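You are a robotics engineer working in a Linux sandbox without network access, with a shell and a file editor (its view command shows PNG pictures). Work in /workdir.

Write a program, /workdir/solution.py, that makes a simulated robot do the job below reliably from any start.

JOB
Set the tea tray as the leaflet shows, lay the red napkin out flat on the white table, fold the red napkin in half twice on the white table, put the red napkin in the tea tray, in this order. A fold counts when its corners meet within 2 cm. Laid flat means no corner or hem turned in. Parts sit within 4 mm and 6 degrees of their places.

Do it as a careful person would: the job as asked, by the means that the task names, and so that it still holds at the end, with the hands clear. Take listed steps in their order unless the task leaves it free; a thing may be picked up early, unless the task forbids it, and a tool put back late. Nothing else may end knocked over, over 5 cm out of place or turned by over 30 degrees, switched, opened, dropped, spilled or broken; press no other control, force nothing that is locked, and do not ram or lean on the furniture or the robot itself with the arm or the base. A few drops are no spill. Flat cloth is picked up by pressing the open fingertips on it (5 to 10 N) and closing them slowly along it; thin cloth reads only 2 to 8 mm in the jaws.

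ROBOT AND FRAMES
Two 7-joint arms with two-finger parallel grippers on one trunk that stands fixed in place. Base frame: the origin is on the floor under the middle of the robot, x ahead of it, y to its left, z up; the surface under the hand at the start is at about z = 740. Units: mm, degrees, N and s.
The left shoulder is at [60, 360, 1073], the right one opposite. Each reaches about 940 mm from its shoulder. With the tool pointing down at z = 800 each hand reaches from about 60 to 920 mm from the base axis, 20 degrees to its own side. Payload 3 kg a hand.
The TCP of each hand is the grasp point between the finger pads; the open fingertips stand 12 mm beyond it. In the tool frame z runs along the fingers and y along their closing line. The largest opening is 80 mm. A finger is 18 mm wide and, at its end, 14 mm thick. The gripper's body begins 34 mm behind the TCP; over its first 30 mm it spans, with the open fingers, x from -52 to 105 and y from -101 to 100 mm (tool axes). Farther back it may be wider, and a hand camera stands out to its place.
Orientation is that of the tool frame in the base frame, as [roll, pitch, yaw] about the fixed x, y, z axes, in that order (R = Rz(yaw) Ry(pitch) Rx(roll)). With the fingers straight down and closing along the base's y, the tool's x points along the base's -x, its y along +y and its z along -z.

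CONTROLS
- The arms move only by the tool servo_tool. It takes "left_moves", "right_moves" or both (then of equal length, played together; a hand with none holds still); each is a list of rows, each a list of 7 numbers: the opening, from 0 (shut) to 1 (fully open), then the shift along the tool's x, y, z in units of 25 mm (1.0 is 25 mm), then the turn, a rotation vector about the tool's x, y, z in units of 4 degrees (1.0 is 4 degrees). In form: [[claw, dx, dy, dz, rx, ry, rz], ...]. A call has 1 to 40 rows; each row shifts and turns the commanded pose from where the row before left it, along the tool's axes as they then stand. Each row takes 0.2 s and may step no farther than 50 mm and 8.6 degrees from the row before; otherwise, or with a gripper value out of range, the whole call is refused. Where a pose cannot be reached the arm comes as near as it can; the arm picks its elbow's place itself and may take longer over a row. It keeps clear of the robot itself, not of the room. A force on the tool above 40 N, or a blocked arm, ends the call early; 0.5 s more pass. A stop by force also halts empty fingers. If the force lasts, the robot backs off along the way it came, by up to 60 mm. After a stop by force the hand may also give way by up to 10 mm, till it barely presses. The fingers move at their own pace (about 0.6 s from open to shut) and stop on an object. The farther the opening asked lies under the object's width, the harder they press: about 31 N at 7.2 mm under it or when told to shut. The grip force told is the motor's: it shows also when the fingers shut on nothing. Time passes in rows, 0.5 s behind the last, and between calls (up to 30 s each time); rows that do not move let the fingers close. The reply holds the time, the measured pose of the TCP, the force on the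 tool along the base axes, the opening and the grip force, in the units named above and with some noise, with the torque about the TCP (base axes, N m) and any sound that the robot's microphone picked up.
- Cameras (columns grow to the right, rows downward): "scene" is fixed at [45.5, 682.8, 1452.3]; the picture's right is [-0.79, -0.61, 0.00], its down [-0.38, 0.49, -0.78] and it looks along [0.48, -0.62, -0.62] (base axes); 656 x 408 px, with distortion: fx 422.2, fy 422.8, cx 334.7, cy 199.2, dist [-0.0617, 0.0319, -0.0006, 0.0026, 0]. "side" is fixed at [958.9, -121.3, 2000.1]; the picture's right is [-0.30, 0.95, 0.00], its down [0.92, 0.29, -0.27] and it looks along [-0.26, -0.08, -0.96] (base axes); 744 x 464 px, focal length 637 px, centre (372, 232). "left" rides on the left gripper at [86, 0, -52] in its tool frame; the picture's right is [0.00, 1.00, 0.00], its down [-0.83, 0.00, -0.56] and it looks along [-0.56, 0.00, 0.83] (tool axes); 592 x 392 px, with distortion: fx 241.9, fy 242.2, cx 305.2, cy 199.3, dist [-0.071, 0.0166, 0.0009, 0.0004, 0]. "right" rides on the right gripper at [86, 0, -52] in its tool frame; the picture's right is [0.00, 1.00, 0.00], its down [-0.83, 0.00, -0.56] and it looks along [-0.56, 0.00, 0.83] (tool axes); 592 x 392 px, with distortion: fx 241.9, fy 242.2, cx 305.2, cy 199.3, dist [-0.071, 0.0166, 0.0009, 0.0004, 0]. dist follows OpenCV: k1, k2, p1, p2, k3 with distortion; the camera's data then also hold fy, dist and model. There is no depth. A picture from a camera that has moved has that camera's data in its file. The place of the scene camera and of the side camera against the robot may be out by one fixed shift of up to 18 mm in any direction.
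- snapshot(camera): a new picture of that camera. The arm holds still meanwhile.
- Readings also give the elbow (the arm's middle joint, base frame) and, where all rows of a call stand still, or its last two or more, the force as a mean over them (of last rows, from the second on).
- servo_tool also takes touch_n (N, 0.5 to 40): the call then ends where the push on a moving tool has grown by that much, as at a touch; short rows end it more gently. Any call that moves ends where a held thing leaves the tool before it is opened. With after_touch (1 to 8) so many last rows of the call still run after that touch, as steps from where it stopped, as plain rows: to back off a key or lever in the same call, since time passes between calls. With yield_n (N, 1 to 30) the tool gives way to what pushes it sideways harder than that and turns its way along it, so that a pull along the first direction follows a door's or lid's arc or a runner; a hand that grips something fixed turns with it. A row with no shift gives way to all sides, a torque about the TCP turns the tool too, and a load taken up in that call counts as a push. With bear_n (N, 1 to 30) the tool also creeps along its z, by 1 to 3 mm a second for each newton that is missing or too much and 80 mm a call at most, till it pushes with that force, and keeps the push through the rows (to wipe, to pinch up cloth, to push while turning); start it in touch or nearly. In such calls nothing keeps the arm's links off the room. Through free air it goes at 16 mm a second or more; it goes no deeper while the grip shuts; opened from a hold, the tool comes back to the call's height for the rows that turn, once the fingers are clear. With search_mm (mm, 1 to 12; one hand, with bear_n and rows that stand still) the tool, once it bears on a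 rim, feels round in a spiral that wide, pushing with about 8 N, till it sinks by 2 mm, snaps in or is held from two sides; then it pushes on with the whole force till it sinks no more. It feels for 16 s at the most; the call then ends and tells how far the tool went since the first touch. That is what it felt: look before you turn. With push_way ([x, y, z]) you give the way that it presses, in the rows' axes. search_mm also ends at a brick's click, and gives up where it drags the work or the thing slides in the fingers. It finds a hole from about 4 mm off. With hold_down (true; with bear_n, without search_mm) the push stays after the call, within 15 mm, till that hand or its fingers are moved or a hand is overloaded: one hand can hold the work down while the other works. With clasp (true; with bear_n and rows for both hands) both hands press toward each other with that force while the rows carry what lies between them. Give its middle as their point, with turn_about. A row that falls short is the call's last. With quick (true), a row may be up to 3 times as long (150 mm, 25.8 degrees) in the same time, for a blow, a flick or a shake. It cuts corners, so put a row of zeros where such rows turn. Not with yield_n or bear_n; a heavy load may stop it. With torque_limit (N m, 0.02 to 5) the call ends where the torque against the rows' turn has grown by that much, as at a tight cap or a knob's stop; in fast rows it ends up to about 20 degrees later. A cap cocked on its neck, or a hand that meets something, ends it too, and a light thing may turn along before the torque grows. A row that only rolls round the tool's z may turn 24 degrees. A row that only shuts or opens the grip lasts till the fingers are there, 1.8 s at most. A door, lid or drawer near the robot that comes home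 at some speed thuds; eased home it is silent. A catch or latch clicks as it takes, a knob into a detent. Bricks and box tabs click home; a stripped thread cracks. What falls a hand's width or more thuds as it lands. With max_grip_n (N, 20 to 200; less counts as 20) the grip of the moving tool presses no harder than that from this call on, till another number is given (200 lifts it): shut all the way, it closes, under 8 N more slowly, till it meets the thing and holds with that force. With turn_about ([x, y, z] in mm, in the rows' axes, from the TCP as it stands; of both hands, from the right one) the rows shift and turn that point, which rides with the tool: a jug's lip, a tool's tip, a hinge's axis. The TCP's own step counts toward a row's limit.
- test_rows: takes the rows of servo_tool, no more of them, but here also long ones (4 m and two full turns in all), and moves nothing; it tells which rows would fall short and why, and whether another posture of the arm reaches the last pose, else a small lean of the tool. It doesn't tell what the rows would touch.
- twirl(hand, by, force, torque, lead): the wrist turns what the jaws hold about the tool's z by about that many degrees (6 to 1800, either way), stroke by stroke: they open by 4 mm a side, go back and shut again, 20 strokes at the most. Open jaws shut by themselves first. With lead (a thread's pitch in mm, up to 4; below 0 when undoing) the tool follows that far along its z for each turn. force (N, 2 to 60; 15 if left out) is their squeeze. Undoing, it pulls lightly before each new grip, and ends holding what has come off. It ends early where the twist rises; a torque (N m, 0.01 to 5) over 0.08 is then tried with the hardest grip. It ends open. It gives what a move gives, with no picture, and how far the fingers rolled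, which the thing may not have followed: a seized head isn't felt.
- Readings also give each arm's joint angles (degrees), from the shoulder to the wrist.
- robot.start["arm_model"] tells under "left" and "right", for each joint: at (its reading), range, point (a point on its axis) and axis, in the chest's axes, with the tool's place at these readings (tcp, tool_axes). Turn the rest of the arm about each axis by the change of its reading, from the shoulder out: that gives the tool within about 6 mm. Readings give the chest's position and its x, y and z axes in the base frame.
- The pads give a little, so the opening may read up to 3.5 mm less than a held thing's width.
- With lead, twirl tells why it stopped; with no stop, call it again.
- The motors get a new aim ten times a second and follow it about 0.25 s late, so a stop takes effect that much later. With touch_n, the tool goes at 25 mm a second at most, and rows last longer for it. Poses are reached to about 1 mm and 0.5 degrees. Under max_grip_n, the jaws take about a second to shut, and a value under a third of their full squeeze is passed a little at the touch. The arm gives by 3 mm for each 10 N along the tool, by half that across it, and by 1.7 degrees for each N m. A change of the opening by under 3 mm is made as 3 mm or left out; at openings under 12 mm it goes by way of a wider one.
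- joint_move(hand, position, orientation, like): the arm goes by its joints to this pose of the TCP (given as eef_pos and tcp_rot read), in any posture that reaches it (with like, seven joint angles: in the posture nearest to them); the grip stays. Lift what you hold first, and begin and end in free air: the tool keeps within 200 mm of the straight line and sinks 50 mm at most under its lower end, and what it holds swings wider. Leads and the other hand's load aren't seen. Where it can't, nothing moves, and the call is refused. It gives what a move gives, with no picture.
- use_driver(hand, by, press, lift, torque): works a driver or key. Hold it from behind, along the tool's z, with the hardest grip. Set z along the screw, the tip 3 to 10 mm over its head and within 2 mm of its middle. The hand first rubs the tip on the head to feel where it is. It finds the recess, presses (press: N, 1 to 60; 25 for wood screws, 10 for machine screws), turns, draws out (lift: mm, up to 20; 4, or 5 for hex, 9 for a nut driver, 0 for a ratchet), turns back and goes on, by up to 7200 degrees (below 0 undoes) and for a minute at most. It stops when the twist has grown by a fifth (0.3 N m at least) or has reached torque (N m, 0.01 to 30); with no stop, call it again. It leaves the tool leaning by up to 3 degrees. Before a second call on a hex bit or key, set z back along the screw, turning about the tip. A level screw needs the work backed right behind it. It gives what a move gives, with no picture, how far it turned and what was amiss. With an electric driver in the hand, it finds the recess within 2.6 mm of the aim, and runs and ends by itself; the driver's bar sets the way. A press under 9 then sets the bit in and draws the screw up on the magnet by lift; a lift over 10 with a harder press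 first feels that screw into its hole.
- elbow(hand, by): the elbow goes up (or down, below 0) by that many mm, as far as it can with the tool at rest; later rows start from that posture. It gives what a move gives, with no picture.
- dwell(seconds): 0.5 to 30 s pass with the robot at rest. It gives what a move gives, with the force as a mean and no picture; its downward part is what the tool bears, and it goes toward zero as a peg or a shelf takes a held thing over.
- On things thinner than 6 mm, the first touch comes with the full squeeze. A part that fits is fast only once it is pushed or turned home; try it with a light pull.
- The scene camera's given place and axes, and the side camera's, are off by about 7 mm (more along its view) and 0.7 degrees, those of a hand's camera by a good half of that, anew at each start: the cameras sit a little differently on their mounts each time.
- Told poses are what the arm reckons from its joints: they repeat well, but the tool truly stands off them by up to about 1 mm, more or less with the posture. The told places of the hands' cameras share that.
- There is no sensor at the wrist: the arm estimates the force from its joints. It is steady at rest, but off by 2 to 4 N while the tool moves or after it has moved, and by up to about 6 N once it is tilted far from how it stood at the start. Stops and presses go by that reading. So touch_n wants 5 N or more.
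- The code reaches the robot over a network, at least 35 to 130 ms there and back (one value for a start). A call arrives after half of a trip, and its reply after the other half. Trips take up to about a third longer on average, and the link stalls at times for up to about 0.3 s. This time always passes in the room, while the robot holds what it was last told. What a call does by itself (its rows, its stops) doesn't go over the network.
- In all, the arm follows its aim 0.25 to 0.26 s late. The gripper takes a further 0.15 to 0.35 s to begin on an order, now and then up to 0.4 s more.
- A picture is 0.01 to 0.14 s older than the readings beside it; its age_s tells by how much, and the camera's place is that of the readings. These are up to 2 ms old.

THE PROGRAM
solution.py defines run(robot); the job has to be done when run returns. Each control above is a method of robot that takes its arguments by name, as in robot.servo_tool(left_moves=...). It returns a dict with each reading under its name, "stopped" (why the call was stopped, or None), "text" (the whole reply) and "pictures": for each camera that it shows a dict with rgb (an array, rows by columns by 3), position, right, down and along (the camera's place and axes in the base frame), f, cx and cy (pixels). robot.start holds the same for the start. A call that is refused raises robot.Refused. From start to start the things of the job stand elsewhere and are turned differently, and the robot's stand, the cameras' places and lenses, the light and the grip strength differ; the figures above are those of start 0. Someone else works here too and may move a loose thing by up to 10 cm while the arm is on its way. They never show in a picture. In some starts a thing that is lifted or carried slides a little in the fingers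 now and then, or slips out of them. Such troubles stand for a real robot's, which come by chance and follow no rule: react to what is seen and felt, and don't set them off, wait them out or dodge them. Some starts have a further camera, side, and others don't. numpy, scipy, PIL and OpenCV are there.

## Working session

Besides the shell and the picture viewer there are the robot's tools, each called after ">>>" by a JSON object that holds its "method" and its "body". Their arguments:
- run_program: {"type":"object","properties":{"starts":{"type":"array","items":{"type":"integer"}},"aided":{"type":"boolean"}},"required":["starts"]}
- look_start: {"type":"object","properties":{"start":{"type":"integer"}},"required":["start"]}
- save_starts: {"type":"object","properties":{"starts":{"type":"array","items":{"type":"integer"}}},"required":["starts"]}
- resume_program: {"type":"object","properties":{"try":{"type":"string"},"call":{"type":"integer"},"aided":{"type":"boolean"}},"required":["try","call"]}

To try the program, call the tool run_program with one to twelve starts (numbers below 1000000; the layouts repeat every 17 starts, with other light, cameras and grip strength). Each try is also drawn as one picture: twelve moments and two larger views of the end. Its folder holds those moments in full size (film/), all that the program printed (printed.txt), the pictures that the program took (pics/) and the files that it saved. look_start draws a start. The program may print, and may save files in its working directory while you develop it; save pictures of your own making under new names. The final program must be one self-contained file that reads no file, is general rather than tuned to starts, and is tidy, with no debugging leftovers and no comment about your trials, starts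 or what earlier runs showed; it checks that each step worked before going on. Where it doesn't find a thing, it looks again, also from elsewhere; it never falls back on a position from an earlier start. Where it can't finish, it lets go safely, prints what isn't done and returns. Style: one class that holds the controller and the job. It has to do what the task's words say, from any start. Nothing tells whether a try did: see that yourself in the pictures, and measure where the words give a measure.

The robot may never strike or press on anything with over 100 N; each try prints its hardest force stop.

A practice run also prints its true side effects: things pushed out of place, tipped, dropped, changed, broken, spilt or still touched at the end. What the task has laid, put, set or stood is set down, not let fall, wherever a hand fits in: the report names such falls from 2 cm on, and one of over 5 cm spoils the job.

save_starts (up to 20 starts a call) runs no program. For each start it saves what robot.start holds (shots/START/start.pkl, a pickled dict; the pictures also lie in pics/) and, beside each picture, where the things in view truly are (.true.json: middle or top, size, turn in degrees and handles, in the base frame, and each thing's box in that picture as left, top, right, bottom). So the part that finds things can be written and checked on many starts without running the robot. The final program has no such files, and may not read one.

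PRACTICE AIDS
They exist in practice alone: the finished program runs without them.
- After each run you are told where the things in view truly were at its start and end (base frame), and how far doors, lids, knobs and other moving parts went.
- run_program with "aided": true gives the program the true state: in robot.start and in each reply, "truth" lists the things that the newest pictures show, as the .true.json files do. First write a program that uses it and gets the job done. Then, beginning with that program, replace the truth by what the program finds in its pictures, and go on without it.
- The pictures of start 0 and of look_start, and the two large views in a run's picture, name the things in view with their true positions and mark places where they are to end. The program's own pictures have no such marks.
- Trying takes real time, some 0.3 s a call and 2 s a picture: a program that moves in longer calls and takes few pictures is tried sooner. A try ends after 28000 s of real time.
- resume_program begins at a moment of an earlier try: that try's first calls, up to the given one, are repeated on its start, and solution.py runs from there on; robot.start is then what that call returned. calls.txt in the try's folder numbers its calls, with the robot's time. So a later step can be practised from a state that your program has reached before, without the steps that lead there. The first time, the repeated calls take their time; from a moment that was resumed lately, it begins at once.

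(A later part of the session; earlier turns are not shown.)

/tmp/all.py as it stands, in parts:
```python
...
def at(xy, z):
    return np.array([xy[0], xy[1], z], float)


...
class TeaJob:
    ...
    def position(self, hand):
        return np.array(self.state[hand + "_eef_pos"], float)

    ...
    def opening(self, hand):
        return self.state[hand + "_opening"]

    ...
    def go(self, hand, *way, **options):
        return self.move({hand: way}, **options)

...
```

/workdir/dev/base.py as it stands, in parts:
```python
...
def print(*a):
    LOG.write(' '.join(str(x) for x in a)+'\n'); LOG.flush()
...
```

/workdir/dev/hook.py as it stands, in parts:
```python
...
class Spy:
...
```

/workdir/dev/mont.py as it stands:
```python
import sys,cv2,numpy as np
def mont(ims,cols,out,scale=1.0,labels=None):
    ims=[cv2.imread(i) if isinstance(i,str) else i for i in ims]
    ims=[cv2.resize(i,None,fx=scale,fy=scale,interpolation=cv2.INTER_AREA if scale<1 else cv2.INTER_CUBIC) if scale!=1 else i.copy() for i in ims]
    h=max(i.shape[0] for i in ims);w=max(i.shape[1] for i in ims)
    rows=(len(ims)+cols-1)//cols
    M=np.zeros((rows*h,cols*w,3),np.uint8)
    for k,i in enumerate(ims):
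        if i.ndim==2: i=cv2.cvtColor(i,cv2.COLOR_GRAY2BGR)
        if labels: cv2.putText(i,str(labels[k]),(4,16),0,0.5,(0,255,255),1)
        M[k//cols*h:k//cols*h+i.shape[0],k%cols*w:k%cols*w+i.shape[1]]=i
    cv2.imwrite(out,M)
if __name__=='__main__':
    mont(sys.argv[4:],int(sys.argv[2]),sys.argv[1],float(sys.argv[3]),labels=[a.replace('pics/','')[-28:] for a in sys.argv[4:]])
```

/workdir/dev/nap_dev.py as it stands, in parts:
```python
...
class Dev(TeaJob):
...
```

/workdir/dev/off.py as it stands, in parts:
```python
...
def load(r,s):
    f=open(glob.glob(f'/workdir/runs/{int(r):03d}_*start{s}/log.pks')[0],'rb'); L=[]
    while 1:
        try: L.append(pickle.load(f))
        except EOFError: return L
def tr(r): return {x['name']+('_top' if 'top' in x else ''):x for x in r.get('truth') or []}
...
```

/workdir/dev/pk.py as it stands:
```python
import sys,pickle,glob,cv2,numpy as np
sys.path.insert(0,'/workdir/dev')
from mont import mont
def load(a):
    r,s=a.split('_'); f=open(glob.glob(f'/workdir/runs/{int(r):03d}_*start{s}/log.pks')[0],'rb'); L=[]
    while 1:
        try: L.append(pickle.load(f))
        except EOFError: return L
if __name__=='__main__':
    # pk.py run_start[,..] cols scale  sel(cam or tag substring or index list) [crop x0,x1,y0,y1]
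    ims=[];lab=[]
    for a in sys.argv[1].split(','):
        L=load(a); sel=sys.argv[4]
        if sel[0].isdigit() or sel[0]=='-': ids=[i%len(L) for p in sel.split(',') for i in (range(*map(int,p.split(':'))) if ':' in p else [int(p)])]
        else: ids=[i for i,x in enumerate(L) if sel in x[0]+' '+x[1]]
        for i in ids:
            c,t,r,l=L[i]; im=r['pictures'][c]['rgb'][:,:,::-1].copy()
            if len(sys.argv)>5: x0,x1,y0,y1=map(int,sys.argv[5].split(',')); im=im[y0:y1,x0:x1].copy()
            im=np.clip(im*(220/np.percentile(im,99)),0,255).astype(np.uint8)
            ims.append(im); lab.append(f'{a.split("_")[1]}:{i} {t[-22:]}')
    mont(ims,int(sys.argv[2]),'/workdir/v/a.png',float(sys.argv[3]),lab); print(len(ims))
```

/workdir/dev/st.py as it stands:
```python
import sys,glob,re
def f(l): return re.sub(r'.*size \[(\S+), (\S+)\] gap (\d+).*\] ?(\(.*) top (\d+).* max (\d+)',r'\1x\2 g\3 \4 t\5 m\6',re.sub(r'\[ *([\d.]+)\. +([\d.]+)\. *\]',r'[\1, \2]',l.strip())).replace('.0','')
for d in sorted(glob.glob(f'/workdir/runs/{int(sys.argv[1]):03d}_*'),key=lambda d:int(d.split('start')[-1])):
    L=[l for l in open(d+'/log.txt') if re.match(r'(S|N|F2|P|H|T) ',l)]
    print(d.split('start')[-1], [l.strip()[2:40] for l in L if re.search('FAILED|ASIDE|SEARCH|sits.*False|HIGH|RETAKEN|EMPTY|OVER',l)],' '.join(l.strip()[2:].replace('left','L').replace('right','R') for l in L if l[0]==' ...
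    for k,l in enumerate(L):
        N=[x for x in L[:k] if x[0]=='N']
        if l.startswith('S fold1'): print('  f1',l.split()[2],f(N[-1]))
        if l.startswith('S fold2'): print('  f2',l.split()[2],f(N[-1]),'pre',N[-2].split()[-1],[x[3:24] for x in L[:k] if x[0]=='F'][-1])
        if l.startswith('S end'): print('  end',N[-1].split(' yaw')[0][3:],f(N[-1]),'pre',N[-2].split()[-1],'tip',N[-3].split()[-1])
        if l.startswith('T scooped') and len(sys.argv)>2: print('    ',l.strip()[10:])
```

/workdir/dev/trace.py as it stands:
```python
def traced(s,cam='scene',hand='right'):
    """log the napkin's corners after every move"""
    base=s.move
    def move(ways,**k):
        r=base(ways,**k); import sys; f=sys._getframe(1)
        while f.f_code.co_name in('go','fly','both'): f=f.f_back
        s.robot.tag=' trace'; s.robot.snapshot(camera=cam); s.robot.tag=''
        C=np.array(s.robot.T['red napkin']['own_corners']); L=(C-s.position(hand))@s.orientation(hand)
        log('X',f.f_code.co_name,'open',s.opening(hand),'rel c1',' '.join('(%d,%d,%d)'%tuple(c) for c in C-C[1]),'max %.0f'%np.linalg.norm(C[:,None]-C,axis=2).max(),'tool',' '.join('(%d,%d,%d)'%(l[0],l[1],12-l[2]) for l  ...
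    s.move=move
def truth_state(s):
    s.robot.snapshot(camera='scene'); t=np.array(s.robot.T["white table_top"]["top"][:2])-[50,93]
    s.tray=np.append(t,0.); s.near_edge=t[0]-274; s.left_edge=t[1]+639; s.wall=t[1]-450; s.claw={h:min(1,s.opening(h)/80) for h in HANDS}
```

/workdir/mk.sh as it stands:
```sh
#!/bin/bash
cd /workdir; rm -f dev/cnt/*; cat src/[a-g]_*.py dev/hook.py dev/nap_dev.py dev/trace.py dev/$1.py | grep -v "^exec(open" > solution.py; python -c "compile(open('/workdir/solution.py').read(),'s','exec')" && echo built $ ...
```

```bash
cd /workdir && python3 dev/st.py 94 | cut -c1-170; echo; tail -14 runs/094_start228/log.txt | cut -c1-220; echo; grep -v "^  #.*snap" runs/094_start221/log.txt | tail -62 | cut -c1-200
```

```text
217 [] L 1.8 R 1.9 L 2.2 R 3.1
  f1 174 158x323 g18 (-4,-317,2) (0,0,2) (-5,9,1) (-6,-309,1) t766 m326
  f2 208 162x167 g14 (-5,-1,2) (0,0,2) (-6,-2,6) (-12,-3,1) t757 m12 pre 13 drawn 9.0 depth -0.0 
  end [-12.  64.] 167x167 g7 (2,-3,8) (0,0,9) (2,-8,12) (3,-9,8) t762 m10 pre 10 tip 13
218 [] L 2.0 R 2.2 L 2.2 R 3.4
  f1 176 161x324 g9 (-13,-312,2) (0,0,2) (-7,10,1) (-18,-305,1) t754 m322
  f2 210 162x171 g15 (-1,-1,2) (0,0,3) (-5,-2,4) (-7,-6,1) t758 m9 pre 9 drawn 9.0 depth -1.5 
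  end [-10.  70.] 166x170 g8 (1,0,9) (0,0,10) (1,-8,11) (5,-7,8) t762 m9 pre 9 tip 9
219 ['CARRY FAILED tea infuser'] L 2.2 R 2.2 R 2.2 R 3.3
  f1 166 160x324 g10 (-10,-313,2) (0,0,2) (-6,9,1) (-14,-306,1) t755 m322
  f2 202 165x163 g10 (-1,0,2) (0,0,2) (-7,-3,8) (-8,-4,1) t756 m10 pre 10 drawn 10.4 depth 1.4 
  end [-12.  61.] 166x167 g6 (0,1,9) (0,0,10) (1,-10,15) (4,-9,8) t762 m13 pre 13 tip 13
220 [] L 1.9 R 1.9 R 2.2 R 3.2
  f1 171 161x319 g9 (-12,-311,2) (0,0,2) (-6,10,1) (-16,-306,1) t754 m321
  f2 207 166x164 g9 (-5,4,2) (0,0,2) (-5,-1,5) (-10,0,1) t757 m10 pre 10 drawn 10.5 depth 0.0 
  end [-8. 63.] 166x167 g5 (-4,-2,8) (0,0,9) (0,-6,11) (0,-6,8) t758 m6 pre 6 tip 8
221 ['HIGH tea infuser 4.6', 'HIGH sugar pot 25.0', 'ASIDE sugar pot', 'HIGH sugar pot 17.4', 'SEARCH sugar pot', 'FAILED the sugar pot cannot be found s'] 
222 [] L 1.9 R 1.9 L 2.2 R 3.1
  f1 169 160x323 g11 (-7,-312,2) (0,0,2) (-8,9,1) (-14,-306,1) t755 m321
  f2 203 164x169 g13 (-1,-3,2) (0,0,3) (-6,-4,4) (-8,-10,1) t759 m13 pre 13 drawn 6.2 depth 1.6 n
  end [-16.  61.] 168x169 g8 (1,-2,9) (0,0,10) (2,-10,11) (7,-8,8) t762 m11 pre 11 tip 13
223 [] L 2.0 R 2.0 R 2.2 R 3.2
  f1 176 161x323 g10 (-14,-312,2) (0,0,2) (-7,10,1) (-19,-305,1) t754 m322
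  f2 212 164x167 g13 (-5,-2,1) (0,0,2) (-7,-2,6) (-11,-7,1) t758 m13 pre 13 drawn 4.5 depth 0.0 n
  end [-6. 66.] 168x169 g8 (0,-2,9) (0,0,10) (1,-10,12) (5,-8,8) t762 m10 pre 10 tip 12
224 [] L 2.0 R 2.0 L 2.2 R 3.3
  f1 161 161x321 g9 (-26,-310,2) (0,0,2) (-5,10,1) (-31,-306,1) t755 m321
  f2 195 168x162 g9 (-5,3,2) (0,0,2) (-5,0,6) (-8,-2,1) t761 m8 pre 8 drawn 9.2 depth 1.5 n
  end [-11.  63.] 168x168 g8 (-3,-1,9) (0,0,9) (0,-8,13) (1,-6,8) t760 m9 pre 9 tip 9
225 ['TAKE FAILED sugar pot lid', 'ASIDE milk jug', 'HIGH milk jug 9.7'] L 2.1 R 2.1 R 2.3 R 3.4
  f1 198 162x321 g10 (7,-311,3) (0,0,2) (-6,11,1) (2,-305,2) t755 m322
  f2 234 170x164 g10 (-3,3,2) (0,0,2) (-4,-1,4) (-8,-2,1) t760 m8 pre 8 drawn 10.5 depth 1.5 
  end [-13.  60.] 169x168 g8 (0,-1,9) (0,0,10) (0,-7,11) (4,-6,8) t762 m7 pre 7 tip 8
226 [] L 1.9 R 1.9 R 2.2 R 3.1
  f1 171 160x325 g9 (-10,-312,1) (0,0,2) (-6,8,1) (-14,-306,1) t754 m320
  f2 207 161x170 g14 (-2,1,2) (0,0,2) (-6,-2,8) (-8,-3,1) t756 m9 pre 9 drawn 12.1 depth 0.2 
  end [-11.  62.] 169x167 g8 (0,0,8) (0,0,10) (2,-9,13) (4,-6,8) t762 m10 pre 10 tip 11
227 [] L 1.8 R 2.0 R 2.2 R 3.2
  f1 161 160x322 g10 (4,-313,2) (0,0,2) (-5,7,1) (-3,-307,1) t755 m320
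  f2 197 165x168 g13 (-3,-2,2) (0,0,3) (-7,-2,7) (-9,-8,1) t759 m12 pre 12 drawn 4.5 depth 0.0 n
  end [-9. 63.] 168x172 g9 (2,1,9) (0,0,9) (2,-9,15) (8,-5,8) t765 m12 pre 12 tip 12
228 ['SEARCH tea infuser', "FAILED the napkin's hems are out of re"] 

  #156 [301] pat/lay_flat left n=4 [609.8, 434.0, 793.3] [179.9, 0.0, 179.8] F [-1.2, 0.3, 1.0] open 0.0 
  #157 [304] pat/lay_flat left n=11 [599.0, 144.6, 793.0] [179.8, -0.2, 179.8] F [-0.4, -0.6, -0.7] open 0.0 
  #158 [306] pat/lay_flat left n=4 [600.1, 144.9, 753.7] [179.8, -0.2, 179.8] F [-2.9, -0.7, 2.4] open 0.0 STOP stopped in row 4 (left hand): the force on the tool changed by as much as was asked; the commanded pose now 
  #159 [308] pat/lay_flat left n=4 [598.4, 144.7, 792.9] [179.8, -0.1, 179.8] F [-1.9, 0.2, 0.5] open 0.0 
S flat 159 tray [523.9, -110.0, -0.0] [525.0, -110.0, 750.0] edges [-275.0, 638.5, -450.0] mount [-0.2, 1.6, -3.7, 0.6, 0.3, -0.1] [0.7, -5.8, -12.5, 0.1, -0.1, -0.3]
  #160 [312] side_by_side/smooth left n=16 [336.0, 431.8, 806.0] [180.0, 0.0, 88.6] F [0.3, -0.7, 0.5] open 0.0 
     TEXT ['left hand out of reach, approached as far as the arm can: row 14 (row 14: joint 4 at its end (1 is at the shoulder); short by 19.0 mm and 0.0 degrees)']
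  #161 [315] side_by_side/smooth left n=7 [335.7, 432.2, 970.2] [-179.8, 0.0, 88.6] F [-1.7, -0.4, -0.7] open 0.0 
  #162 [319] joint_move swing/side_by_side left [336.6, 432.9, 970.3] [179.7, 0.1, 88.5] J [29.4, -58.2, -50.9, 168.9, -46.5, 65.2, -71.6] 
  #163 [323] side_by_side/smooth left n=7 [335.3, 433.2, 805.6] [-179.8, -0.3, 88.4] F [-2.5, -0.5, 1.0] open 0.0 
     TEXT ['left hand out of reach, approached as far as the arm can: row 5 (row 5: joint 4 at its end (1 is at the shoulder); short by 19.0 mm and 0.0 degrees)']
S FAILED the napkin's hems are out of reach
  #164 [327] park/withdraw left n=6 [335.4, 433.7, 970.6] [-179.8, -0.2, 88.3] F [-1.7, -0.4, 1.0] open 80.1 
  #165 [330] joint_move swing/park left [400.1, 648.2, 1070.2] [179.8, 0.1, -180.0] J [-16.3, -18.9, -22.5, 137.6, -8.3, 60.0, -33.6] 

  #9 [14] look_from/calibrate right n=14 [720.3, -224.0, 919.6] [-179.9, -20.1, -90.2] F [-0.4, -1.7, -0.3] open 80.0 
  #11 [18] look_from/calibrate right n=14 [600.9, -305.8, 980.1] [-179.9, -20.0, -179.9] F [-0.2, 0.1, -0.4] open 80.0 
  #13 [20] look_from/calibrate right n=8 [599.6, -44.3, 981.2] [179.9, -20.0, -179.9] F [0.1, -1.1, 0.8] open 80.0 
  #15 [23] look_from/find_edge right n=11 [724.9, -391.6, 1018.9] [179.9, -20.0, -179.9] F [0.4, -1.8, -0.1] open 80.0 
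  #17 [29] hover/hover right n=14 [532.4, 30.7, 873.1] [-179.8, -0.1, 179.6] F [0.1, -1.0, 0.1] open 80.0 
P hover tea glass [531.9, 29.6, 740.0] err [0.9, -0.4, 0.0] (0, 0) clear 29
  #19 [30] take/take right n=2 [532.4, 29.9, 848.7] [179.7, 0.2, -179.8] F [-0.1, -1.1, -1.2] open 80.0 
  #20 [33] take/take right n=11 [531.6, 29.1, 807.1] [179.9, 0.1, -179.9] F [-0.5, -0.7, 0.0] open 80.0 
  #21 [35] take/take right n=2 [531.4, 29.2, 807.1] [-179.9, -0.3, -179.9] F [-0.2, -0.4, 0.3] open 56.5 
  #22 [36] carry/carry right n=4 [531.4, 29.3, 846.1] [-180.0, -0.3, -179.9] F [0.7, -1.6, -1.3] open 56.5 
  #23 [41] carry/carry right n=22 [791.0, -195.5, 847.1] [-180.0, 0.2, -179.9] F [-0.6, 0.1, -2.1] open 56.5 
  #25 [45] put_in/set_part right n=10 [812.3, -289.5, 846.2] [-180.0, 0.2, -179.8] F [0.0, -0.4, -2.7] open 56.5 
  #26 [47] lower/lower right n=11 [811.8, -289.4, 814.4] [-180.0, 0.2, -179.9] F [0.3, -0.6, -0.2] open 56.5 STOP stopped in row 11 (right hand): the force on the tool changed by as much as was asked;
  #27 [50] release/set_part right n=10 [812.0, -289.4, 900.1] [-180.0, 0.2, -179.9] F [-0.4, -1.8, -0.8] open 79.5 
P sits tea glass True high -0.6  off [0.4, -0.2] true [0.5, 0.0, 0.0] 0
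  #29 [53] hover/hover right n=9 [611.6, -426.7, 857.5] [-180.0, 0.2, -179.8] F [0.3, -0.4, -0.9] open 79.5 
P hover tea infuser [610.5, -426.2, 740.0] err [0.5, -0.2, 0.0] (0, 0) clear 48
  #31 [55] take/take right n=2 [610.5, -426.8, 831.7] [-179.9, -0.2, 179.8] F [-0.7, 0.3, 0.0] open 79.5 
  #32 [57] take/take right n=6 [610.7, -425.8, 811.9] [-179.9, -0.3, 179.8] F [0.1, -1.3, 0.2] open 79.5 
  #33 [58] take/take right n=2 [610.7, -425.9, 812.0] [-179.9, -0.2, 179.8] F [0.0, -1.3, 0.3] open 55.9 
  #34 [60] carry/carry right n=4 [610.9, -425.5, 849.9] [-179.9, -0.3, 179.8] F [0.0, -0.7, -1.6] open 55.9 
  #35 [64] carry/carry right n=19 [790.1, -194.3, 851.4] [179.9, 0.2, -179.8] F [-0.5, -0.9, -0.4] open 55.5 
  #37 [68] put_in/set_part right n=14 [812.7, -289.9, 923.8] [179.9, 0.2, -179.8] F [-0.9, 0.0, -0.2] open 55.5 
  #38 [73] lower/lower right n=23 [813.5, -289.2, 851.6] [179.9, 0.2, -179.8] F [0.2, -1.0, -0.2] open 55.5 STOP stopped in row 22 (right hand): the force on the tool changed by as much as was asked; 
P HIGH tea infuser 4.6
  #39 [75] ease_in/put_in right n=5 [814.3, -290.1, 857.7] [179.9, 0.2, -179.8] F [-0.5, 0.1, -1.9] open 55.5 
  #40 [76] lower/lower right n=6 [815.2, -289.3, 851.4] [179.9, 0.2, -179.8] F [0.6, -1.1, -0.7] open 55.5 STOP stopped in row 4 (right hand): the force on the tool changed by as much as was asked; th
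  #41 [79] release/set_part right n=10 [815.0, -289.4, 900.1] [179.9, 0.2, -179.8] F [0.4, -1.2, -1.0] open 79.5 
P sits tea infuser True high 4.4  off [0.4, -0.2] true [3.5, 0.0, 0.0] 0
  #43 [82] hover/hover right n=10 [525.3, -298.3, 844.5] [180.0, 7.9, -179.9] F [1.5, -0.1, -0.7] open 79.5 
P hover sugar pot [526.2, -297.5, 740.0] err [1.2, -0.5, 0.0] (0, -8) clear 24
  #45 [84] take/take right n=2 [526.4, -297.6, 815.4] [180.0, 7.9, -179.9] F [0.7, 0.5, 0.2] open 79.5 
  #46 [86] take/take right n=9 [526.6, -298.0, 784.0] [180.0, 7.8, -179.9] F [1.0, 0.2, 0.9] open 79.5 
  #47 [88] take/take right n=2 [525.7, -297.6, 784.2] [179.9, 8.2, 179.7] F [1.3, 0.2, 0.5] open 56.9 
  #48 [89] carry/carry right n=4 [525.4, -297.7, 821.8] [179.9, 8.2, 179.7] F [0.5, 0.7, -2.1] open 56.2 
  #49 [93] carry/carry right n=14 [705.1, -194.4, 821.6] [179.9, 8.1, -179.8] F [-0.5, -0.5, -1.3] open 56.1 
  #51 [96] put_in/set_part right n=10 [725.4, -289.4, 822.4] [-179.5, 7.7, -179.7] F [-0.7, -0.2, -1.4] open 56.1 
  #52 [98] lower/lower right n=11 [726.1, -289.9, 816.0] [-179.6, 7.7, -179.7] F [0.2, -1.0, -0.6] open 56.1 STOP stopped in row 4 (right hand): the force on the tool changed by as much as was asked; 
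P HIGH sugar pot 25.0
  #53 [100] put_in/set_part right n=10 [704.6, -194.1, 822.3] [-179.6, 7.7, -179.7] F [0.4, -2.4, -1.0] open 56.1 
P ASIDE sugar pot
  #54 [101] carry/carry right n=1 [704.6, -194.2, 822.2] [-179.6, 7.7, -179.7] F [0.4, -2.4, -1.1] open 56.1 
  #55 [103] carry/carry right n=6 [695.6, -141.0, 822.1] [179.8, 8.1, 179.7] F [-0.8, -0.7, -1.4] open 55.9 
  #56 [104] lower/lower right n=11 [695.6, -140.8, 808.4] [179.8, 8.1, 179.7] F [-0.6, -0.1, -0.2] open 55.9 STOP stopped in row 5 (right hand): the force on the tool changed by as much as was asked; 
P HIGH sugar pot 17.4
  #57 [107] release/set_part right n=10 [694.9, -140.7, 900.7] [179.8, 8.1, 179.7] F [-0.5, 0.0, -0.9] open 80.0 
  #58 [109] hover/hover right n=4 [695.4, -140.6, 851.8] [-179.7, 8.2, -179.7] F [0.0, -0.8, -0.3] open 80.0 
P SEARCH sugar pot
  #60 [111] look_from/search_part right n=8 [595.4, -301.4, 979.6] [179.6, -20.0, -179.9] F [0.7, -1.0, 0.6] open 80.0 
  #62 [114] look_from/search_part right n=8 [598.7, -39.0, 979.6] [180.0, -20.2, 179.8] F [1.3, -1.5, -0.5] open 80.0 
  #64 [118] look_from/search_part right n=11 [541.0, -418.4, 980.9] [-179.8, -19.9, 179.8] F [0.6, -1.4, 0.1] open 80.0 
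  #66 [121] look_from/search_part right n=8 [538.3, -157.0, 979.6] [-180.0, -20.0, -179.8] F [-0.7, -1.2, -0.6] open 80.0 
  #68 [124] look_from/search_part right n=8 [598.6, 103.1, 979.5] [-180.0, -20.1, -179.7] F [0.7, -0.5, 0.1] open 80.0 
  #70 [128] look_from/search_part right n=12 [728.4, -287.9, 980.0] [-179.9, -20.1, 179.9] F [0.5, -1.1, 0.5] open 80.0 
  #72 [131] look_from/search_part right n=8 [729.3, -78.5, 980.1] [179.9, -19.9, 179.8] F [1.4, -1.2, 1.3] open 80.0 
     TEXT ['right hand out of reach, approached as far as the arm can: row 6 (row 6: the arm is stretched; short by 19.0 mm and 0.0 degrees)']
  #73 [132] look_from/search_part right n=3 [728.6, -79.0, 970.1] [179.9, -19.8, 179.8] F [0.9, -1.2, 0.0] open 80.0 
  #74 [133] look_from/search_part right n=3 [728.9, -73.7, 973.5] [179.9, -19.7, 179.8] F [-0.5, -1.8, 0.3] open 80.0 
     TEXT ['right hand out of reach, approached as far as the arm can: row 1 (row 1: the arm is stretched; short by 17.0 mm and 0.0 degrees)']
S FAILED the sugar pot cannot be found standing
  #76 [135] park/withdraw right n=2 [728.9, -73.6, 973.0] [179.9, -19.8, 179.8] F [-0.4, -1.9, 0.4] open 80.0 
  #77 [139] joint_move swing/park right [399.5, -450.0, 1070.3] [180.0, -0.1, -179.9] J [-17.6, -35.4, 2.5, 152.4, 1.6, 63.1, -16.3] 
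```

```bash
cd /workdir && grep snap runs/094_start221/log.txt | cut -c1-80 | tail -16; python3 dev/pk.py 94_221 3 0.85 9,11,12,13,14,16
```

```text
  #18 snap right 7 hover/hover/set_part/set_tray
  #24 snap right 8 put_in/set_part/set_tray
  #28 snap right 9 settle/settle/set_part/set_tray
  #30 snap right 10 hover/hover/set_part/set_tray
  #36 snap right 11 put_in/set_part/set_tray
  #42 snap right 12 settle/settle/set_part/set_tray
  #44 snap right 13 hover/hover/set_part/set_tray
  #50 snap right 14 put_in/set_part/set_tray
  #59 snap right 15 hover/hover/set_part/set_tray
  #61 snap right 16 look_from/search_part/search_part/hover
  #63 snap right 17 look_from/search_part/search_part/hover
  #65 snap right 18 look_from/search_part/search_part/hover
  #67 snap right 19 look_from/search_part/search_part/hover
  #69 snap right 20 look_from/search_part/search_part/hover
  #71 snap right 21 look_from/search_part/search_part/hover
  #75 snap right 22 look_from/search_part/search_part/hover
6
```

View /workdir/v/a.png

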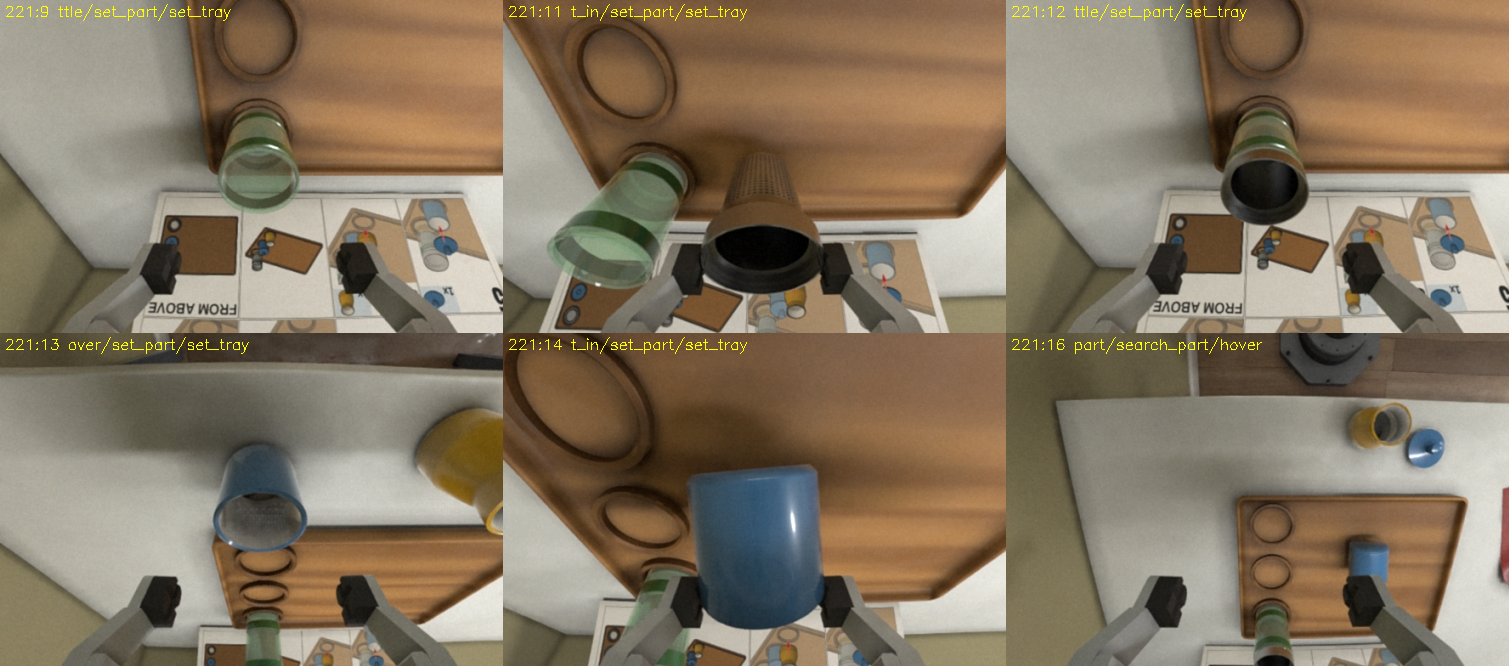

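```bash
cd /workdir && cat dev/hook.py | head -90; cat dev/nap_dev.py; sed -n 44,54p runs/094_start221/calls.txt
```

```text
import pickle, time
LOG=open('log.txt','w')
def log(*a):
    LOG.write(' '.join(str(np.round(x,1).tolist()) if isinstance(x,(np.ndarray,np.floating)) else str(x) for x in a)+'\n'); LOG.flush()
GLASS={(531,30):0,(505,-33):1,(459,-109):2,(481,-27):3,(372,-89):4,(466,-47):5,(416,10):6,(322,116):7,(434,-35):8,(511,-114):9,(419,82):10,(480,73):11,(501,-24):12,(483,23):13,(481,67):14,(387,93):15,(406,2):16}
class Spy:
    def __init__(s,r): s.r=r; s.start=r.start; s.Refused=r.Refused; s.T={}; s.pics=[]; s.last=r.start; s.note(r.start); s.n=0; s.tag=''
    def note(s,r):
        for x in r.get('truth') or []: s.T[x['name']+('_top' if 'top' in x else '')]=x
    def __getattr__(s,k):
        def call(**kw):
            r=getattr(s.r,k)(**kw); s.n+=1
            import sys; f=sys._getframe(1); chain=[]
            while f and len(chain)<5: chain.append(f.f_code.co_name); f=f.f_back
            chain=[c for c in chain if c not in('move','go','look','fly','run','<module>','_run_code')]
            if k=='snapshot':
                s.note(r); s.pics.append((kw['camera'],'/'.join(chain)+s.tag,r,{a:b for a,b in s.last.items() if a!='pictures'}))
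                with open('log.pks','ab') as o: pickle.dump(s.pics[-1],o)
                log(f'  #{s.n} snap',kw['camera'],len(s.pics)-1,'/'.join(chain))
            elif k=='servo_tool':
                s.last=r
                for h in('left','right'):
                    if h+'_moves' in kw: log(f"  #{s.n} [{r['clock']:.0f}] {'/'.join(chain[:2])} {h} n={len(kw[h+'_moves'])} {r[h+'_eef_pos']} {r[h+'_tcp_rot']} F {r[h+'_contact_force']} open {r[h+'_opening']}",'STOP '+r['stopped'][:110] if r['stopped'] else '')
                ex=[l[:200] for l in r['text'].split('\n') if not l.startswith(('left_','right_','left joints','right joints','clock','chest','head','stop'))]
                if ex: log('     TEXT',ex)
            elif k in('joint_move','elbow'):
                s.last=r; h=kw['hand']; log(f"  #{s.n} [{r['clock']:.0f}] {k} {'/'.join(chain[:2])} {h} {r[h+'_eef_pos']} {r[h+'_tcp_rot']} J {r[h+'_joint angles']}",'STOP '+r['stopped'][:110] if r['stopped'] else '')
            return r
        return call
import json
class Dev(TeaJob):
    def aided(s): return bool(s.robot.T)
    def see_napkin(s,hand,around,yaw=0.0):
        n=super().see_napkin(hand,around,yaw); s.short(n); return n
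    def in_reach(s,hand,way):
        r=super().in_reach(hand,way)
        if not r: log('R',s.robot.test_rows(**{hand + "_moves": s.rows(hand, way, [2] * len(way))})['text'][:400].replace('\n',' '))
        return r
    def first_fold(s,n,least):
        s.G=0; super().first_fold(n,least); s.G=1
    def tent(s):
        s.robot.tag=' tent'; s.robot.snapshot(camera='left'); s.robot.snapshot(camera='right'); s.robot.tag=''
    def rel(s,hand,tag):
        s.robot.tag=' '+tag; s.robot.snapshot(camera=hand); s.robot.tag=''
        if s.aided():
            C=np.array(s.robot.T['red napkin']['own_corners']); L=(C-s.position(hand))@s.orientation(hand)
            log('T',tag,hand,'open',s.opening(hand),'lean %.0f'%np.degrees(np.arcsin(s.orientation(hand)[0,2])),' '.join('(%d,%d,%d)'%(l[0],l[1],12-l[2]) for l in L if np.linalg.norm(l)<130))
    def has_cloth(s,h,least=0.8):
        r=super().has_cloth(h,least); x=''
        if getattr(s,'G',1): s.rel(h,'scooped')
        log('H',h,s.opening(h),x,'' if r else 'EMPTY'); return r
    def short(s,n):
        x=''
        if 'red napkin' in s.robot.T:
            t=s.robot.T['red napkin']; C=np.array(t['own_corners']); x=str(C[1,:2].astype(int))+' '.join('(%d,%d,%d)'%tuple(c) for c in (C-[*C[1,:2],740]))+f" top {t['top_z']} max {np.linalg.norm(C[:,None]-C,axis=2).max():.0f}"
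        log('N',f"c{np.round(n['centre']-s.tray[:2])} yaw {n['yaw']} size {n['size'].round()} gap {n['gaps'].max():.0f} |",x)
    def tf(s,name):
        t=s.robot.T.get(name); return np.array(t['centre'][:2]+[t['foot_top_z'][0]],float) if t else np.full(3,np.nan)
    def hover(s,name,f):
        p=super().hover(name,f); log('P hover',name,s.feet[name],'err',s.feet[name]-s.tf(name),p,'clear %.0f'%s.clearance(name,s.feet[name]+[0,0,PARTS[name]['grip']],tool(*p))); return p
    def take(s,name,p):
        r=super().take(name,p)
        if not r: log('P TAKE FAILED',name)
        return r
    def carry(s,name,*a):
        r=super().carry(name,*a)
        if not r: log('P CARRY FAILED',name)
        return r
    def set_aside(s,name,t): log('P ASIDE',name); return super().set_aside(name,t)
    def second_fold(s,hand,strip,least):
        s.hems=[]; s.goal=np.zeros(2); s.keep(); r=super().second_fold(hand,strip,least); s.keep(); log('F2 drawn %.1f depth %.1f n %d'%(s.hems[0]-s.hems[-1],s.hems[0],0),'goal',s.goal,'ends',s.end_of(strip,-1),s.end_of(strip,1)); return r
    def far_hem(s,*a):
        r=super().far_hem(*a); s.hems.append(r); return r
    def let_down(s,hand,tip,*a):
        s.goal=tip[:2]; return super().let_down(hand,tip,*a)
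    def keep(s):
        if s.aided(): log('C',np.array(s.robot.T['red napkin']['own_corners'],int).tolist())
    def search_part(s,name): log('P SEARCH',name); return super().search_part(name)
    def lower(s,name,foot):
        r=super().lower(name,foot)
        if r>4.5: log('P HIGH',name,'%.1f'%r)
        return r
    def settle(s,name,high):
        n=s.robot.n; r=super().settle(name,high); t=s.robot.T.get('tea tray')
        log('P sits',name,r,'high %.1f'%high,'RETAKEN'*(s.robot.n>n+1),'off',s.off_ring.get(PARTS[name]['ring']),*(('true',s.tf(name)-[t['centre'][0]+PARTS[name]['ring'],t['centre'][1]-129,740+PARTS[name]['seat']],s.robot.T[name]['tilt']) if t and name in s.robot.T else ())); return r
    def note(s,tag):
        t=s.robot.T.get('tea tray')
        log('S',tag,s.robot.n,'tray',s.tray,t and t['centre'],'edges',np.array([s.near_edge or np.nan,s.left_edge or np.nan,s.wall])-s.tray[[0,1,1]],'mount',s.mount['right'],s.mount['left'])
        pickle.dump({k:v for k,v in s.__dict__.items() if k not in('robot','state')},open(f'state_{s.robot.n}.pk','wb'))
    def restore(s,*paths):
        s.robot.snapshot(camera='scene'); t=np.array(s.robot.T["white table_top"]["top"][:2])-[50,93]
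        D=min((pickle.load(open('/workdir/runs/'+p+'.pk','rb')) for p in paths),key=lambda d:np.linalg.norm(d['tray'][:2]-t))
        s.__dict__.update(D); s.claw={h:min(1,s.opening(h)/80) for h in HANDS}
    def auto(s,run,tag):
        import glob
        s.robot.snapshot(camera='scene'); here=np.array([s.position(h) for h in HANDS]); best=None
        t=np.array(s.robot.T["white table_top"]["top"][:2])-[50,93]; clock=s.robot.start['clock']
        for d in glob.glob(f'/workdir/runs/{run:03d}_*'):
            for l in open(d+'/log.txt'):
                if l.startswith('S '+tag):
                    k=int(l.split(' tray')[0].split()[-1]); D=pickle.load(open(f'{d}/state_{k}.pk','rb'))
                    e=np.linalg.norm(D['tray'][:2]-t)+abs(json.load(open(glob.glob(d+'/pics/*scene.json')[0]))['f']-s.fx())*100
                    if best is None or e<best[0]: best=(e,D,d)
        s.__dict__.update(best[1]); s.claw={h:min(1,s.opening(h)/80) for h in HANDS}; log('S restored',best[2][-8:],best[0])
    def fx(s): return s.robot.pics[0][2]['pictures']['scene']['f']
    def now(s,tag,cam='scene'):
        s.robot.snapshot(camera=cam); t=s.robot.T['red napkin']; C=np.array(t['own_corners']); log('C',tag,C.astype(int).tolist(),t['top_z'],'max %.0f'%np.linalg.norm(C[:,None]-C,axis=2).max()); return C
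def counter():
    import os
    for i in range(1000):
        try: os.close(os.open(f'/workdir/dev/cnt/{i}',os.O_CREAT|os.O_EXCL)); return i
        except FileExistsError: pass
44 82.4 s snapshot
45 83.8 s servo_tool
46 86.1 s servo_tool
47 88.0 s servo_tool
48 89.4 s servo_tool
49 92.7 s servo_tool
50 92.8 s snapshot
51 96.1 s servo_tool
52 97.5 s servo_tool
53 100.1 s servo_tool
54 100.9 s servo_tool
```

```bash
cd /workdir && cat src/c_tray.py; cat dev/off.py
```

```text
    def edges(self, view, tint, points, outward, reach):
        """Near each point of an outline, where a tint falls off most sharply toward the outside.

        Gives the pixels, the directions across and the sharpness, which is 0 out of sight.
        """
        uv = self.project(view, points)
        along = unit(self.project(view, points + np.cross([0, 0, 1], outward)) - uv)
        across = along[:, ::-1] * [-1, 1]
        steps = np.arange(-reach - 3, reach + 3.01, 0.25)
        spots = (uv[:, None] + steps[:, None] * across[:, None]).astype(np.float32)
        image = view["rgb"] @ np.float32(tint)
        values = sum(cv2.remap(image, spots + np.float32(k * along[:, None]), None, cv2.INTER_LINEAR)
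                     for k in (-1, 0, 1)) / 3
        fall = -4 * gaussian_filter1d(values, 3, axis=1, order=1)
        rows, best = np.arange(len(uv)), 12 + fall[:, 12:-12].argmax(axis=1)
        before, peak, after = (fall[rows, best + k] for k in (-1, 0, 1))
        offset = steps[best] + np.clip((before - after) / (before - 2 * peak + after - 1e-9) / 8, -0.2, 0.2)
        found = self.in_sight(view, uv) & (peak >= before) & (peak >= after)
        return uv + offset[:, None] * across, across, peak * found

    # ------------------------------------------------ the tray and the table

    def on_tray(self, offset):
        return self.tray[:2] + np.asarray(offset, float) @ axes(self.tray[2])

    def spot_tray(self, view):
        """Rough place and turn of the tray: a wooden oblong with a rim of something else, or None."""
        wood = (view["warm"] > 0.12) & (view["yellow"] > 0.8 * view["warm"] - 0.03) & (view["yellow"] < 0.9)
        seen = np.nan_to_num(self.plan(view, wood * 2.0 - 1, TABLE_BOX, TRAY_RIM, 4.0))
        cells = np.stack(np.meshgrid(*[np.arange(-260, 261, 4.0)] * 2, indexing="ij"), axis=-1)
        best, place = 0.9, None
        for yaw in range(-30, 31, 3):
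            out = (np.abs(cells @ axes(yaw).T) - TRAY_HALF).max(axis=-1)
            inner, border = (out < 0) & (out > -40), (out > 0) & (out < 24)
            score = cv2.filter2D(seen, -1, np.float32(inner / inner.sum() - border / border.sum()),
                                 borderType=cv2.BORDER_CONSTANT)
            if score.max() > best:
                cell = np.array(np.unravel_index(score.argmax(), score.shape))
                best, place = score.max(), np.append(cell * 4.0 + TABLE_BOX[::2], yaw)
        return place

    def tray_rim(self, tray):
        """Points on the outside of the tray's rim, and the outward direction at each."""
        points, outward = [], []
        for k, sign in ((0, 1), (0, -1), (1, 1), (1, -1)):
            for shift in np.arange(18 - TRAY_HALF[1 - k], TRAY_HALF[1 - k] - 17, 8.0):
                points.append(np.roll([sign * TRAY_HALF[k], shift], k))
                outward.append(np.roll([sign, 0.0], k))
        points, outward = np.array(points) @ axes(tray[2]) + tray[:2], np.array(outward) @ axes(tray[2])
        return np.insert(points, 2, TRAY_RIM, axis=1), np.insert(outward, 2, 0, axis=1)

    def fit_tray(self, views, move_tray=True, move_camera=False):
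        """Fit the tray's place, the camera's mount, or both, to the rim; True if the rim fits."""
        hand = views[0]["hand"]
        start = np.concatenate([self.tray, self.mount[hand]])
        play = np.concatenate([np.full(3, 100 if move_tray else 1e-3),
                               np.repeat([3, 0.4], 3) if move_camera else np.full(6, 1e-3)])
        fit = start
        for reach in (14, 6, 3, 2):
            points, outward = self.tray_rim(fit[:3])
            found = []
            for view in views:
                pixels, across, sharpness = self.edges(view, (1, 0, -1), points, outward, reach)
                inside = np.sum((view["place"] - points) * outward, axis=1) < 0
                found.append((view, pixels, across, (sharpness > 0.025) & inside))

            def misses(values):
                rim = self.tray_rim(values[:3])[0]
                return np.concatenate([
                    np.sum((self.project(view, rim, values[3:]) - pixels) * across, axis=1)[good]
                    for view, pixels, across, good in found] + [0.3 * (values - start) / play])

            fit = least_squares(misses, fit, loss="cauchy", f_scale=reach / 6).x
            self.mount[hand] = fit[3:]
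        if np.sum(np.abs(misses(fit)[:-9]) < 0.7) < 40 * len(views):
            self.mount[hand] = start[3:]
            return False
        self.tray = fit[:3]
        return True

    def table_edge(self, view, inside, way):
        """Coordinate of the table's edge that lies from the point inside along an axis, or None."""
        way = np.array(way, float)
        aside = np.linspace(-150, 150, 31)[:, None] * np.abs(way[::-1])
        steps = np.arange(0, 400, 0.5)
        points = np.insert(inside + aside[:, None] + steps[:, None] * way, 2, TABLE, axis=2)
        light = self.sample(view, view["rgb"].min(axis=2), points)
        drop = np.median(np.nan_to_num(-gaussian_filter1d(light, 3, axis=1, order=1)), axis=0)
        return (inside + way * steps[drop.argmax()]) @ np.abs(way) if drop.max() > 0.008 else None

    def look_from(self, hand, offset, height, yaw, tilt):
        """A picture from a place over the tray."""
        self.fly(hand, at(self.on_tray(offset), TABLE + height), tool(yaw, tilt), 1.0, clear=TABLE + 150)
        return self.look(hand)

    def follow_tray(self, view):
        """Take the tray's place from a view if it has moved; False if the tray does not show."""
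        before = self.tray
        if before is None or not self.fit_tray([view]):
            self.tray = self.spot_tray(view)
            if self.tray is None or not self.fit_tray([view]):
                self.tray = before
                return False
        if before is not None and np.all(np.abs(self.tray - before) < [1.5, 1.5, 0.5]):
            self.tray = before
        return True

    def find_tray(self):
        """Look over the table from high up until the tray shows."""
        for x, y, yaw in ((560, -200, 0), (620, -320, 0), (480, -100, 0), (600, 0, -20), (500, -400, 20)):
            self.fly("right", np.array([x, y, TABLE + 360]), tool(yaw, 22), 1.0, clear=TABLE + 200)
            if self.follow_tray(self.look("right")):
                return
        raise RuntimeError("the tray cannot be found")

    def calibrate(self, hand, poses):
        """Set a hand's camera true on the tray's rim; gives the views that were taken for it."""
        for attempt in range(3):
            views = [self.look_from(hand, *pose) for pose in poses]
            if self.fit_tray(views, move_tray=hand == "right", move_camera=True):
                return views
            self.park(hand)
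            self.find_tray()
            self.park("right")
        raise RuntimeError("the tray's rim does not show clearly")

    def find_edge(self, hand, view, offset, way):
        """The table's edge, from a place beside the tray outward; looks closer if it does not show."""
        for step in range(4):
            edge = self.table_edge(view, self.on_tray(offset), way)
            if edge is not None:
                return edge
            view = self.look_from(hand, np.array(offset) + np.array(way) * 60 * step, 280, 0, 20)
        raise RuntimeError("the table's edge cannot be found")

    def survey(self):
        """Find the tray, the table's edges and the parts."""
        self.park("left")
        self.find_tray()
        views = self.calibrate("right", [((-20, -100), 170, -60, 15), ((-10, -70), 180, 0, 25),
                                         ((-10, -60), 180, 90, 20), ((-130, -140), 240, 0, 20),
                                         ((-130, 120), 240, 0, 20)])
        self.wall = self.find_edge("right", views[3], (0, -230), (0, -1))
        self.near_edge = self.find_edge("right", views[4], (-160, 120), (-1, 0))
        self.note_parts(views[3:])
"""offline access to the job class"""
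import glob,pickle,numpy as np,cv2,sys
sys.path.insert(0,'/workdir/dev')
from mont import mont
src=''.join(open(f).read() for f in sorted(glob.glob('/workdir/src/[a-g]_*.py')))
exec(compile(src,'src','exec'),globals())
class R: start={}
def job(): return TeaJob(R)
def old(s): return pickle.load(open(f'/workdir/runs/006_start{s}/log.pkl','rb'))
def load(r,s):
    f=open(glob.glob(f'/workdir/runs/{int(r):03d}_*start{s}/log.pks')[0],'rb'); L=[]
    while 1:
        try: L.append(pickle.load(f))
        except EOFError: return L
def tr(r): return {x['name']+('_top' if 'top' in x else ''):x for x in r.get('truth') or []}
def show(v): return np.clip(v['rgb'][:,:,::-1]*220,0,255).astype(np.uint8).copy()
OLD=(17,18,19,20,24,26,28,31)
np.set_printoptions(precision=1,suppress=True,linewidth=200)
def V(j,x):
    j.state=x[3]; return j.view(x[0],x[2]['pictures'][x[0]])
_C={}
def cal(s):
    L=old(s); j=job(); T={}
    for x in L[:9]: T.update(tr(x[2]))
    j.tray=np.array(T['tea tray']['centre'][:2]+[0.]); g=lambda tag:[V(j,x) for x in L if x[1]==tag and x[0]=='right']
    j.fit_tray(g('survey')+g('over')+g('tray'),True,True); return j,L,T
def foot(x): return np.array(x['centre'][:2]+[x['foot_top_z'][0]],float)
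```

```bash
cd /workdir && cat > dev/e47.py <<'E'
def run(robot):
    s=Dev(Spy(robot)); s.claw['right']=0.0; name='sugar pot'
    def rel(tag):
        s.robot.snapshot(camera='right'); t=s.robot.T[name]
        print(tag,s.position('right'),s.opening('right'),t['centre'],t['foot_top_z'],t['tilt'],s.robot.T['tea tray']['centre'] if 'tea tray' in s.robot.T else '')
    p=s.position('right')
    s.go('right',(at(p,822),None,None),step=12,rest=0); rel('lifted')
    g=np.array([705.,-194.4])
    for k in (0.25,0.5,0.75,1):
        s.go('right',(at(p[:2]+(g-p[:2])*k,822),None,None),step=18,rest=0); rel(k)
    print(s.robot.T[name])
E
./mk.sh e47; cd dev; python3 - <<'E'
from off import *
L=load(94,221)
for i in (11,12,13,14,15):
    T=tr(L[i][2]); print(i,L[i][3]['right_eef_pos'],[(k,T[k]['centre'],T[k].get('tilt'),T[k].get('foot_top_z')) for k in ('sugar pot','tea infuser','tea tray') if k in T])
E
```

```text
built e47
11 [790.1, -194.3, 851.4] [('sugar pot', [525.0, -297.0, 768.0], 0, [740.0, 795.0]), ('tea infuser', [790.0, -194.0, 811.0], 0, [775.0, 847.0]), ('tea tray', [725.0, -160.0, 750.0], 0, [740.0, 760.0])]
12 [815.0, -289.4, 900.1] [('sugar pot', [525.0, -297.0, 768.0], 0, [740.0, 795.0]), ('tea infuser', [815.0, -289.0, 811.0], 0, [775.0, 847.0]), ('tea tray', [725.0, -160.0, 750.0], 0, [740.0, 760.0])]
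13 [525.3, -298.3, 844.5] [('sugar pot', [525.0, -297.0, 768.0], 0, [740.0, 795.0]), ('tea infuser', [815.0, -289.0, 811.0], 0, [775.0, 847.0]), ('tea tray', [725.0, -160.0, 750.0], 0, [740.0, 760.0])]
14 [705.1, -194.4, 821.6] [('sugar pot', [682.0, -196.0, 795.0], 57, [746.0, 844.0]), ('tea infuser', [819.0, -287.0, 811.0], 0, [775.0, 847.0]), ('tea tray', [729.0, -157.0, 750.0], 0, [740.0, 760.0])]
15 [695.4, -140.6, 851.8] [('sugar pot', [691.0, -138.0, 775.0], 89, [734.0, 817.0]), ('tea infuser', [819.0, -287.0, 811.0], 0, [775.0, 847.0]), ('tea tray', [729.0, -157.0, 750.0], 0, [740.0, 760.0])]
```

>>> {"method": "resume_program", "body": {"try": "094_start221", "call": 47, "aided": true}}

```text
start 221: the program ran to its end; ended at 95 s after 10 calls; force stops 0; side effects: sugar pot is still touched; picture: runs/095_start221/film.png
truly, at the start (base frame, mm): tea glass middle [531.0, 30.0, 784.0], turned -82.0 degrees; tea infuser middle [610.0, -426.0, 776.0], turned -148.0 degrees; sugar pot middle [525.0, -297.0, 768.0], turned -134.0 degrees; sugar pot lid middle [522.0, -53.0, 756.0], turned 75.0 degrees; milk jug middle [496.0, -150.0, 774.0], turned 91.0 degrees; red napkin middle [694.0, 279.0, 744.0], its own corners [[735.0, 251.0, 741.0], [798.0, 460.0, 741.0], [662.0, 246.0, 741.0], [583.0, 105.0, 741.0]], 70% lying open; white table top [775.0, -67.0, 740.0], turned 90.0 degrees; tea tray top [725.0, -112.0, 747.0], turned -90.0 degrees; tea tray middle [725.0, -160.0, 750.0], turned -90.0 degrees
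truly, at the end (base frame, mm): tea glass middle [862.0, -269.0, 791.0], turned -82.0 degrees; tea infuser middle [863.0, -269.0, 811.0], turned -150.0 degrees; sugar pot middle [682.0, -196.0, 795.0], turned -110.0 degrees; sugar pot lid middle [522.0, -53.0, 756.0], turned 75.0 degrees; milk jug middle [496.0, -150.0, 774.0], turned 91.0 degrees; red napkin middle [694.0, 279.0, 744.0], its own corners [[735.0, 251.0, 741.0], [798.0, 460.0, 741.0], [662.0, 246.0, 741.0], [583.0, 105.0, 741.0]], 70% lying open; white table top [775.0, -67.0, 740.0], turned 90.0 degrees; tea tray top [772.0, -92.0, 747.0], turned -90.0 degrees; tea tray middle [772.0, -140.0, 750.0], turned -90.0 degrees; leaflet middle [1004.0, -207.0, 873.0], turned -90.0 degrees; pizza box right lid wing middle [540.0, 709.0, 741.0], turned to 0.0 degrees (shut 90.0, open 0.0); pizza box lid flap middle [658.0, 590.0, 741.0], turned to 0.0 degrees (shut 90.0, open 0.0); pizza box lid middle [658.0, 713.0, 741.0], turned to 0.0 degrees (shut 90.0, open 0.0)
truly, parts that move: pizza box right lid wing turns from 90 (shut) to 0 (open) degrees: 0 at the start, 0 to 0 on the way, 0 at the end; pizza box lid flap turns from 90 (shut) to 0 (open) degrees: 0 at the start, 0 to 0 on the way, 0 at the end; pizza box lid turns from 90 (shut) to 0 (open) degrees: 0 at the start, 0 to 0 on the way, 0 at the end
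lifted [ 526.2 -297.7  821.8] 56.1 [526.0, -298.0, 787.0] [759.0, 815.0] 0 [725.0, -160.0, 750.0]
0.25 [ 570.3 -271.1  822.8] 56.1 [567.0, -272.0, 788.0] [756.0, 820.0] 7 [725.0, -160.0, 750.0]
0.5 [ 615.7 -246.1  822.7] 56.1 [611.0, -247.0, 788.0] [754.0, 822.0] 10 [768.0, -142.0, 750.0]
0.75 [ 660.4 -220.9  823.2] 56.1 [639.0, -223.0, 796.0] [747.0, 845.0] 53 [772.0, -140.0, 750.0]
1 [ 704.8 -193.6  820.6] 56.1 [682.0, -196.0, 795.0] [746.0, 843.0] 58 [772.0, -140.0, 750.0]
{'name': 'sugar pot', 'centre': [682.0, -196.0, 795.0], 'size': [58.0, 57.0, 55.0], 'yaw': -110.0, 'tilt': 58, 'foot_top_z': [746.0, 843.0]}
```

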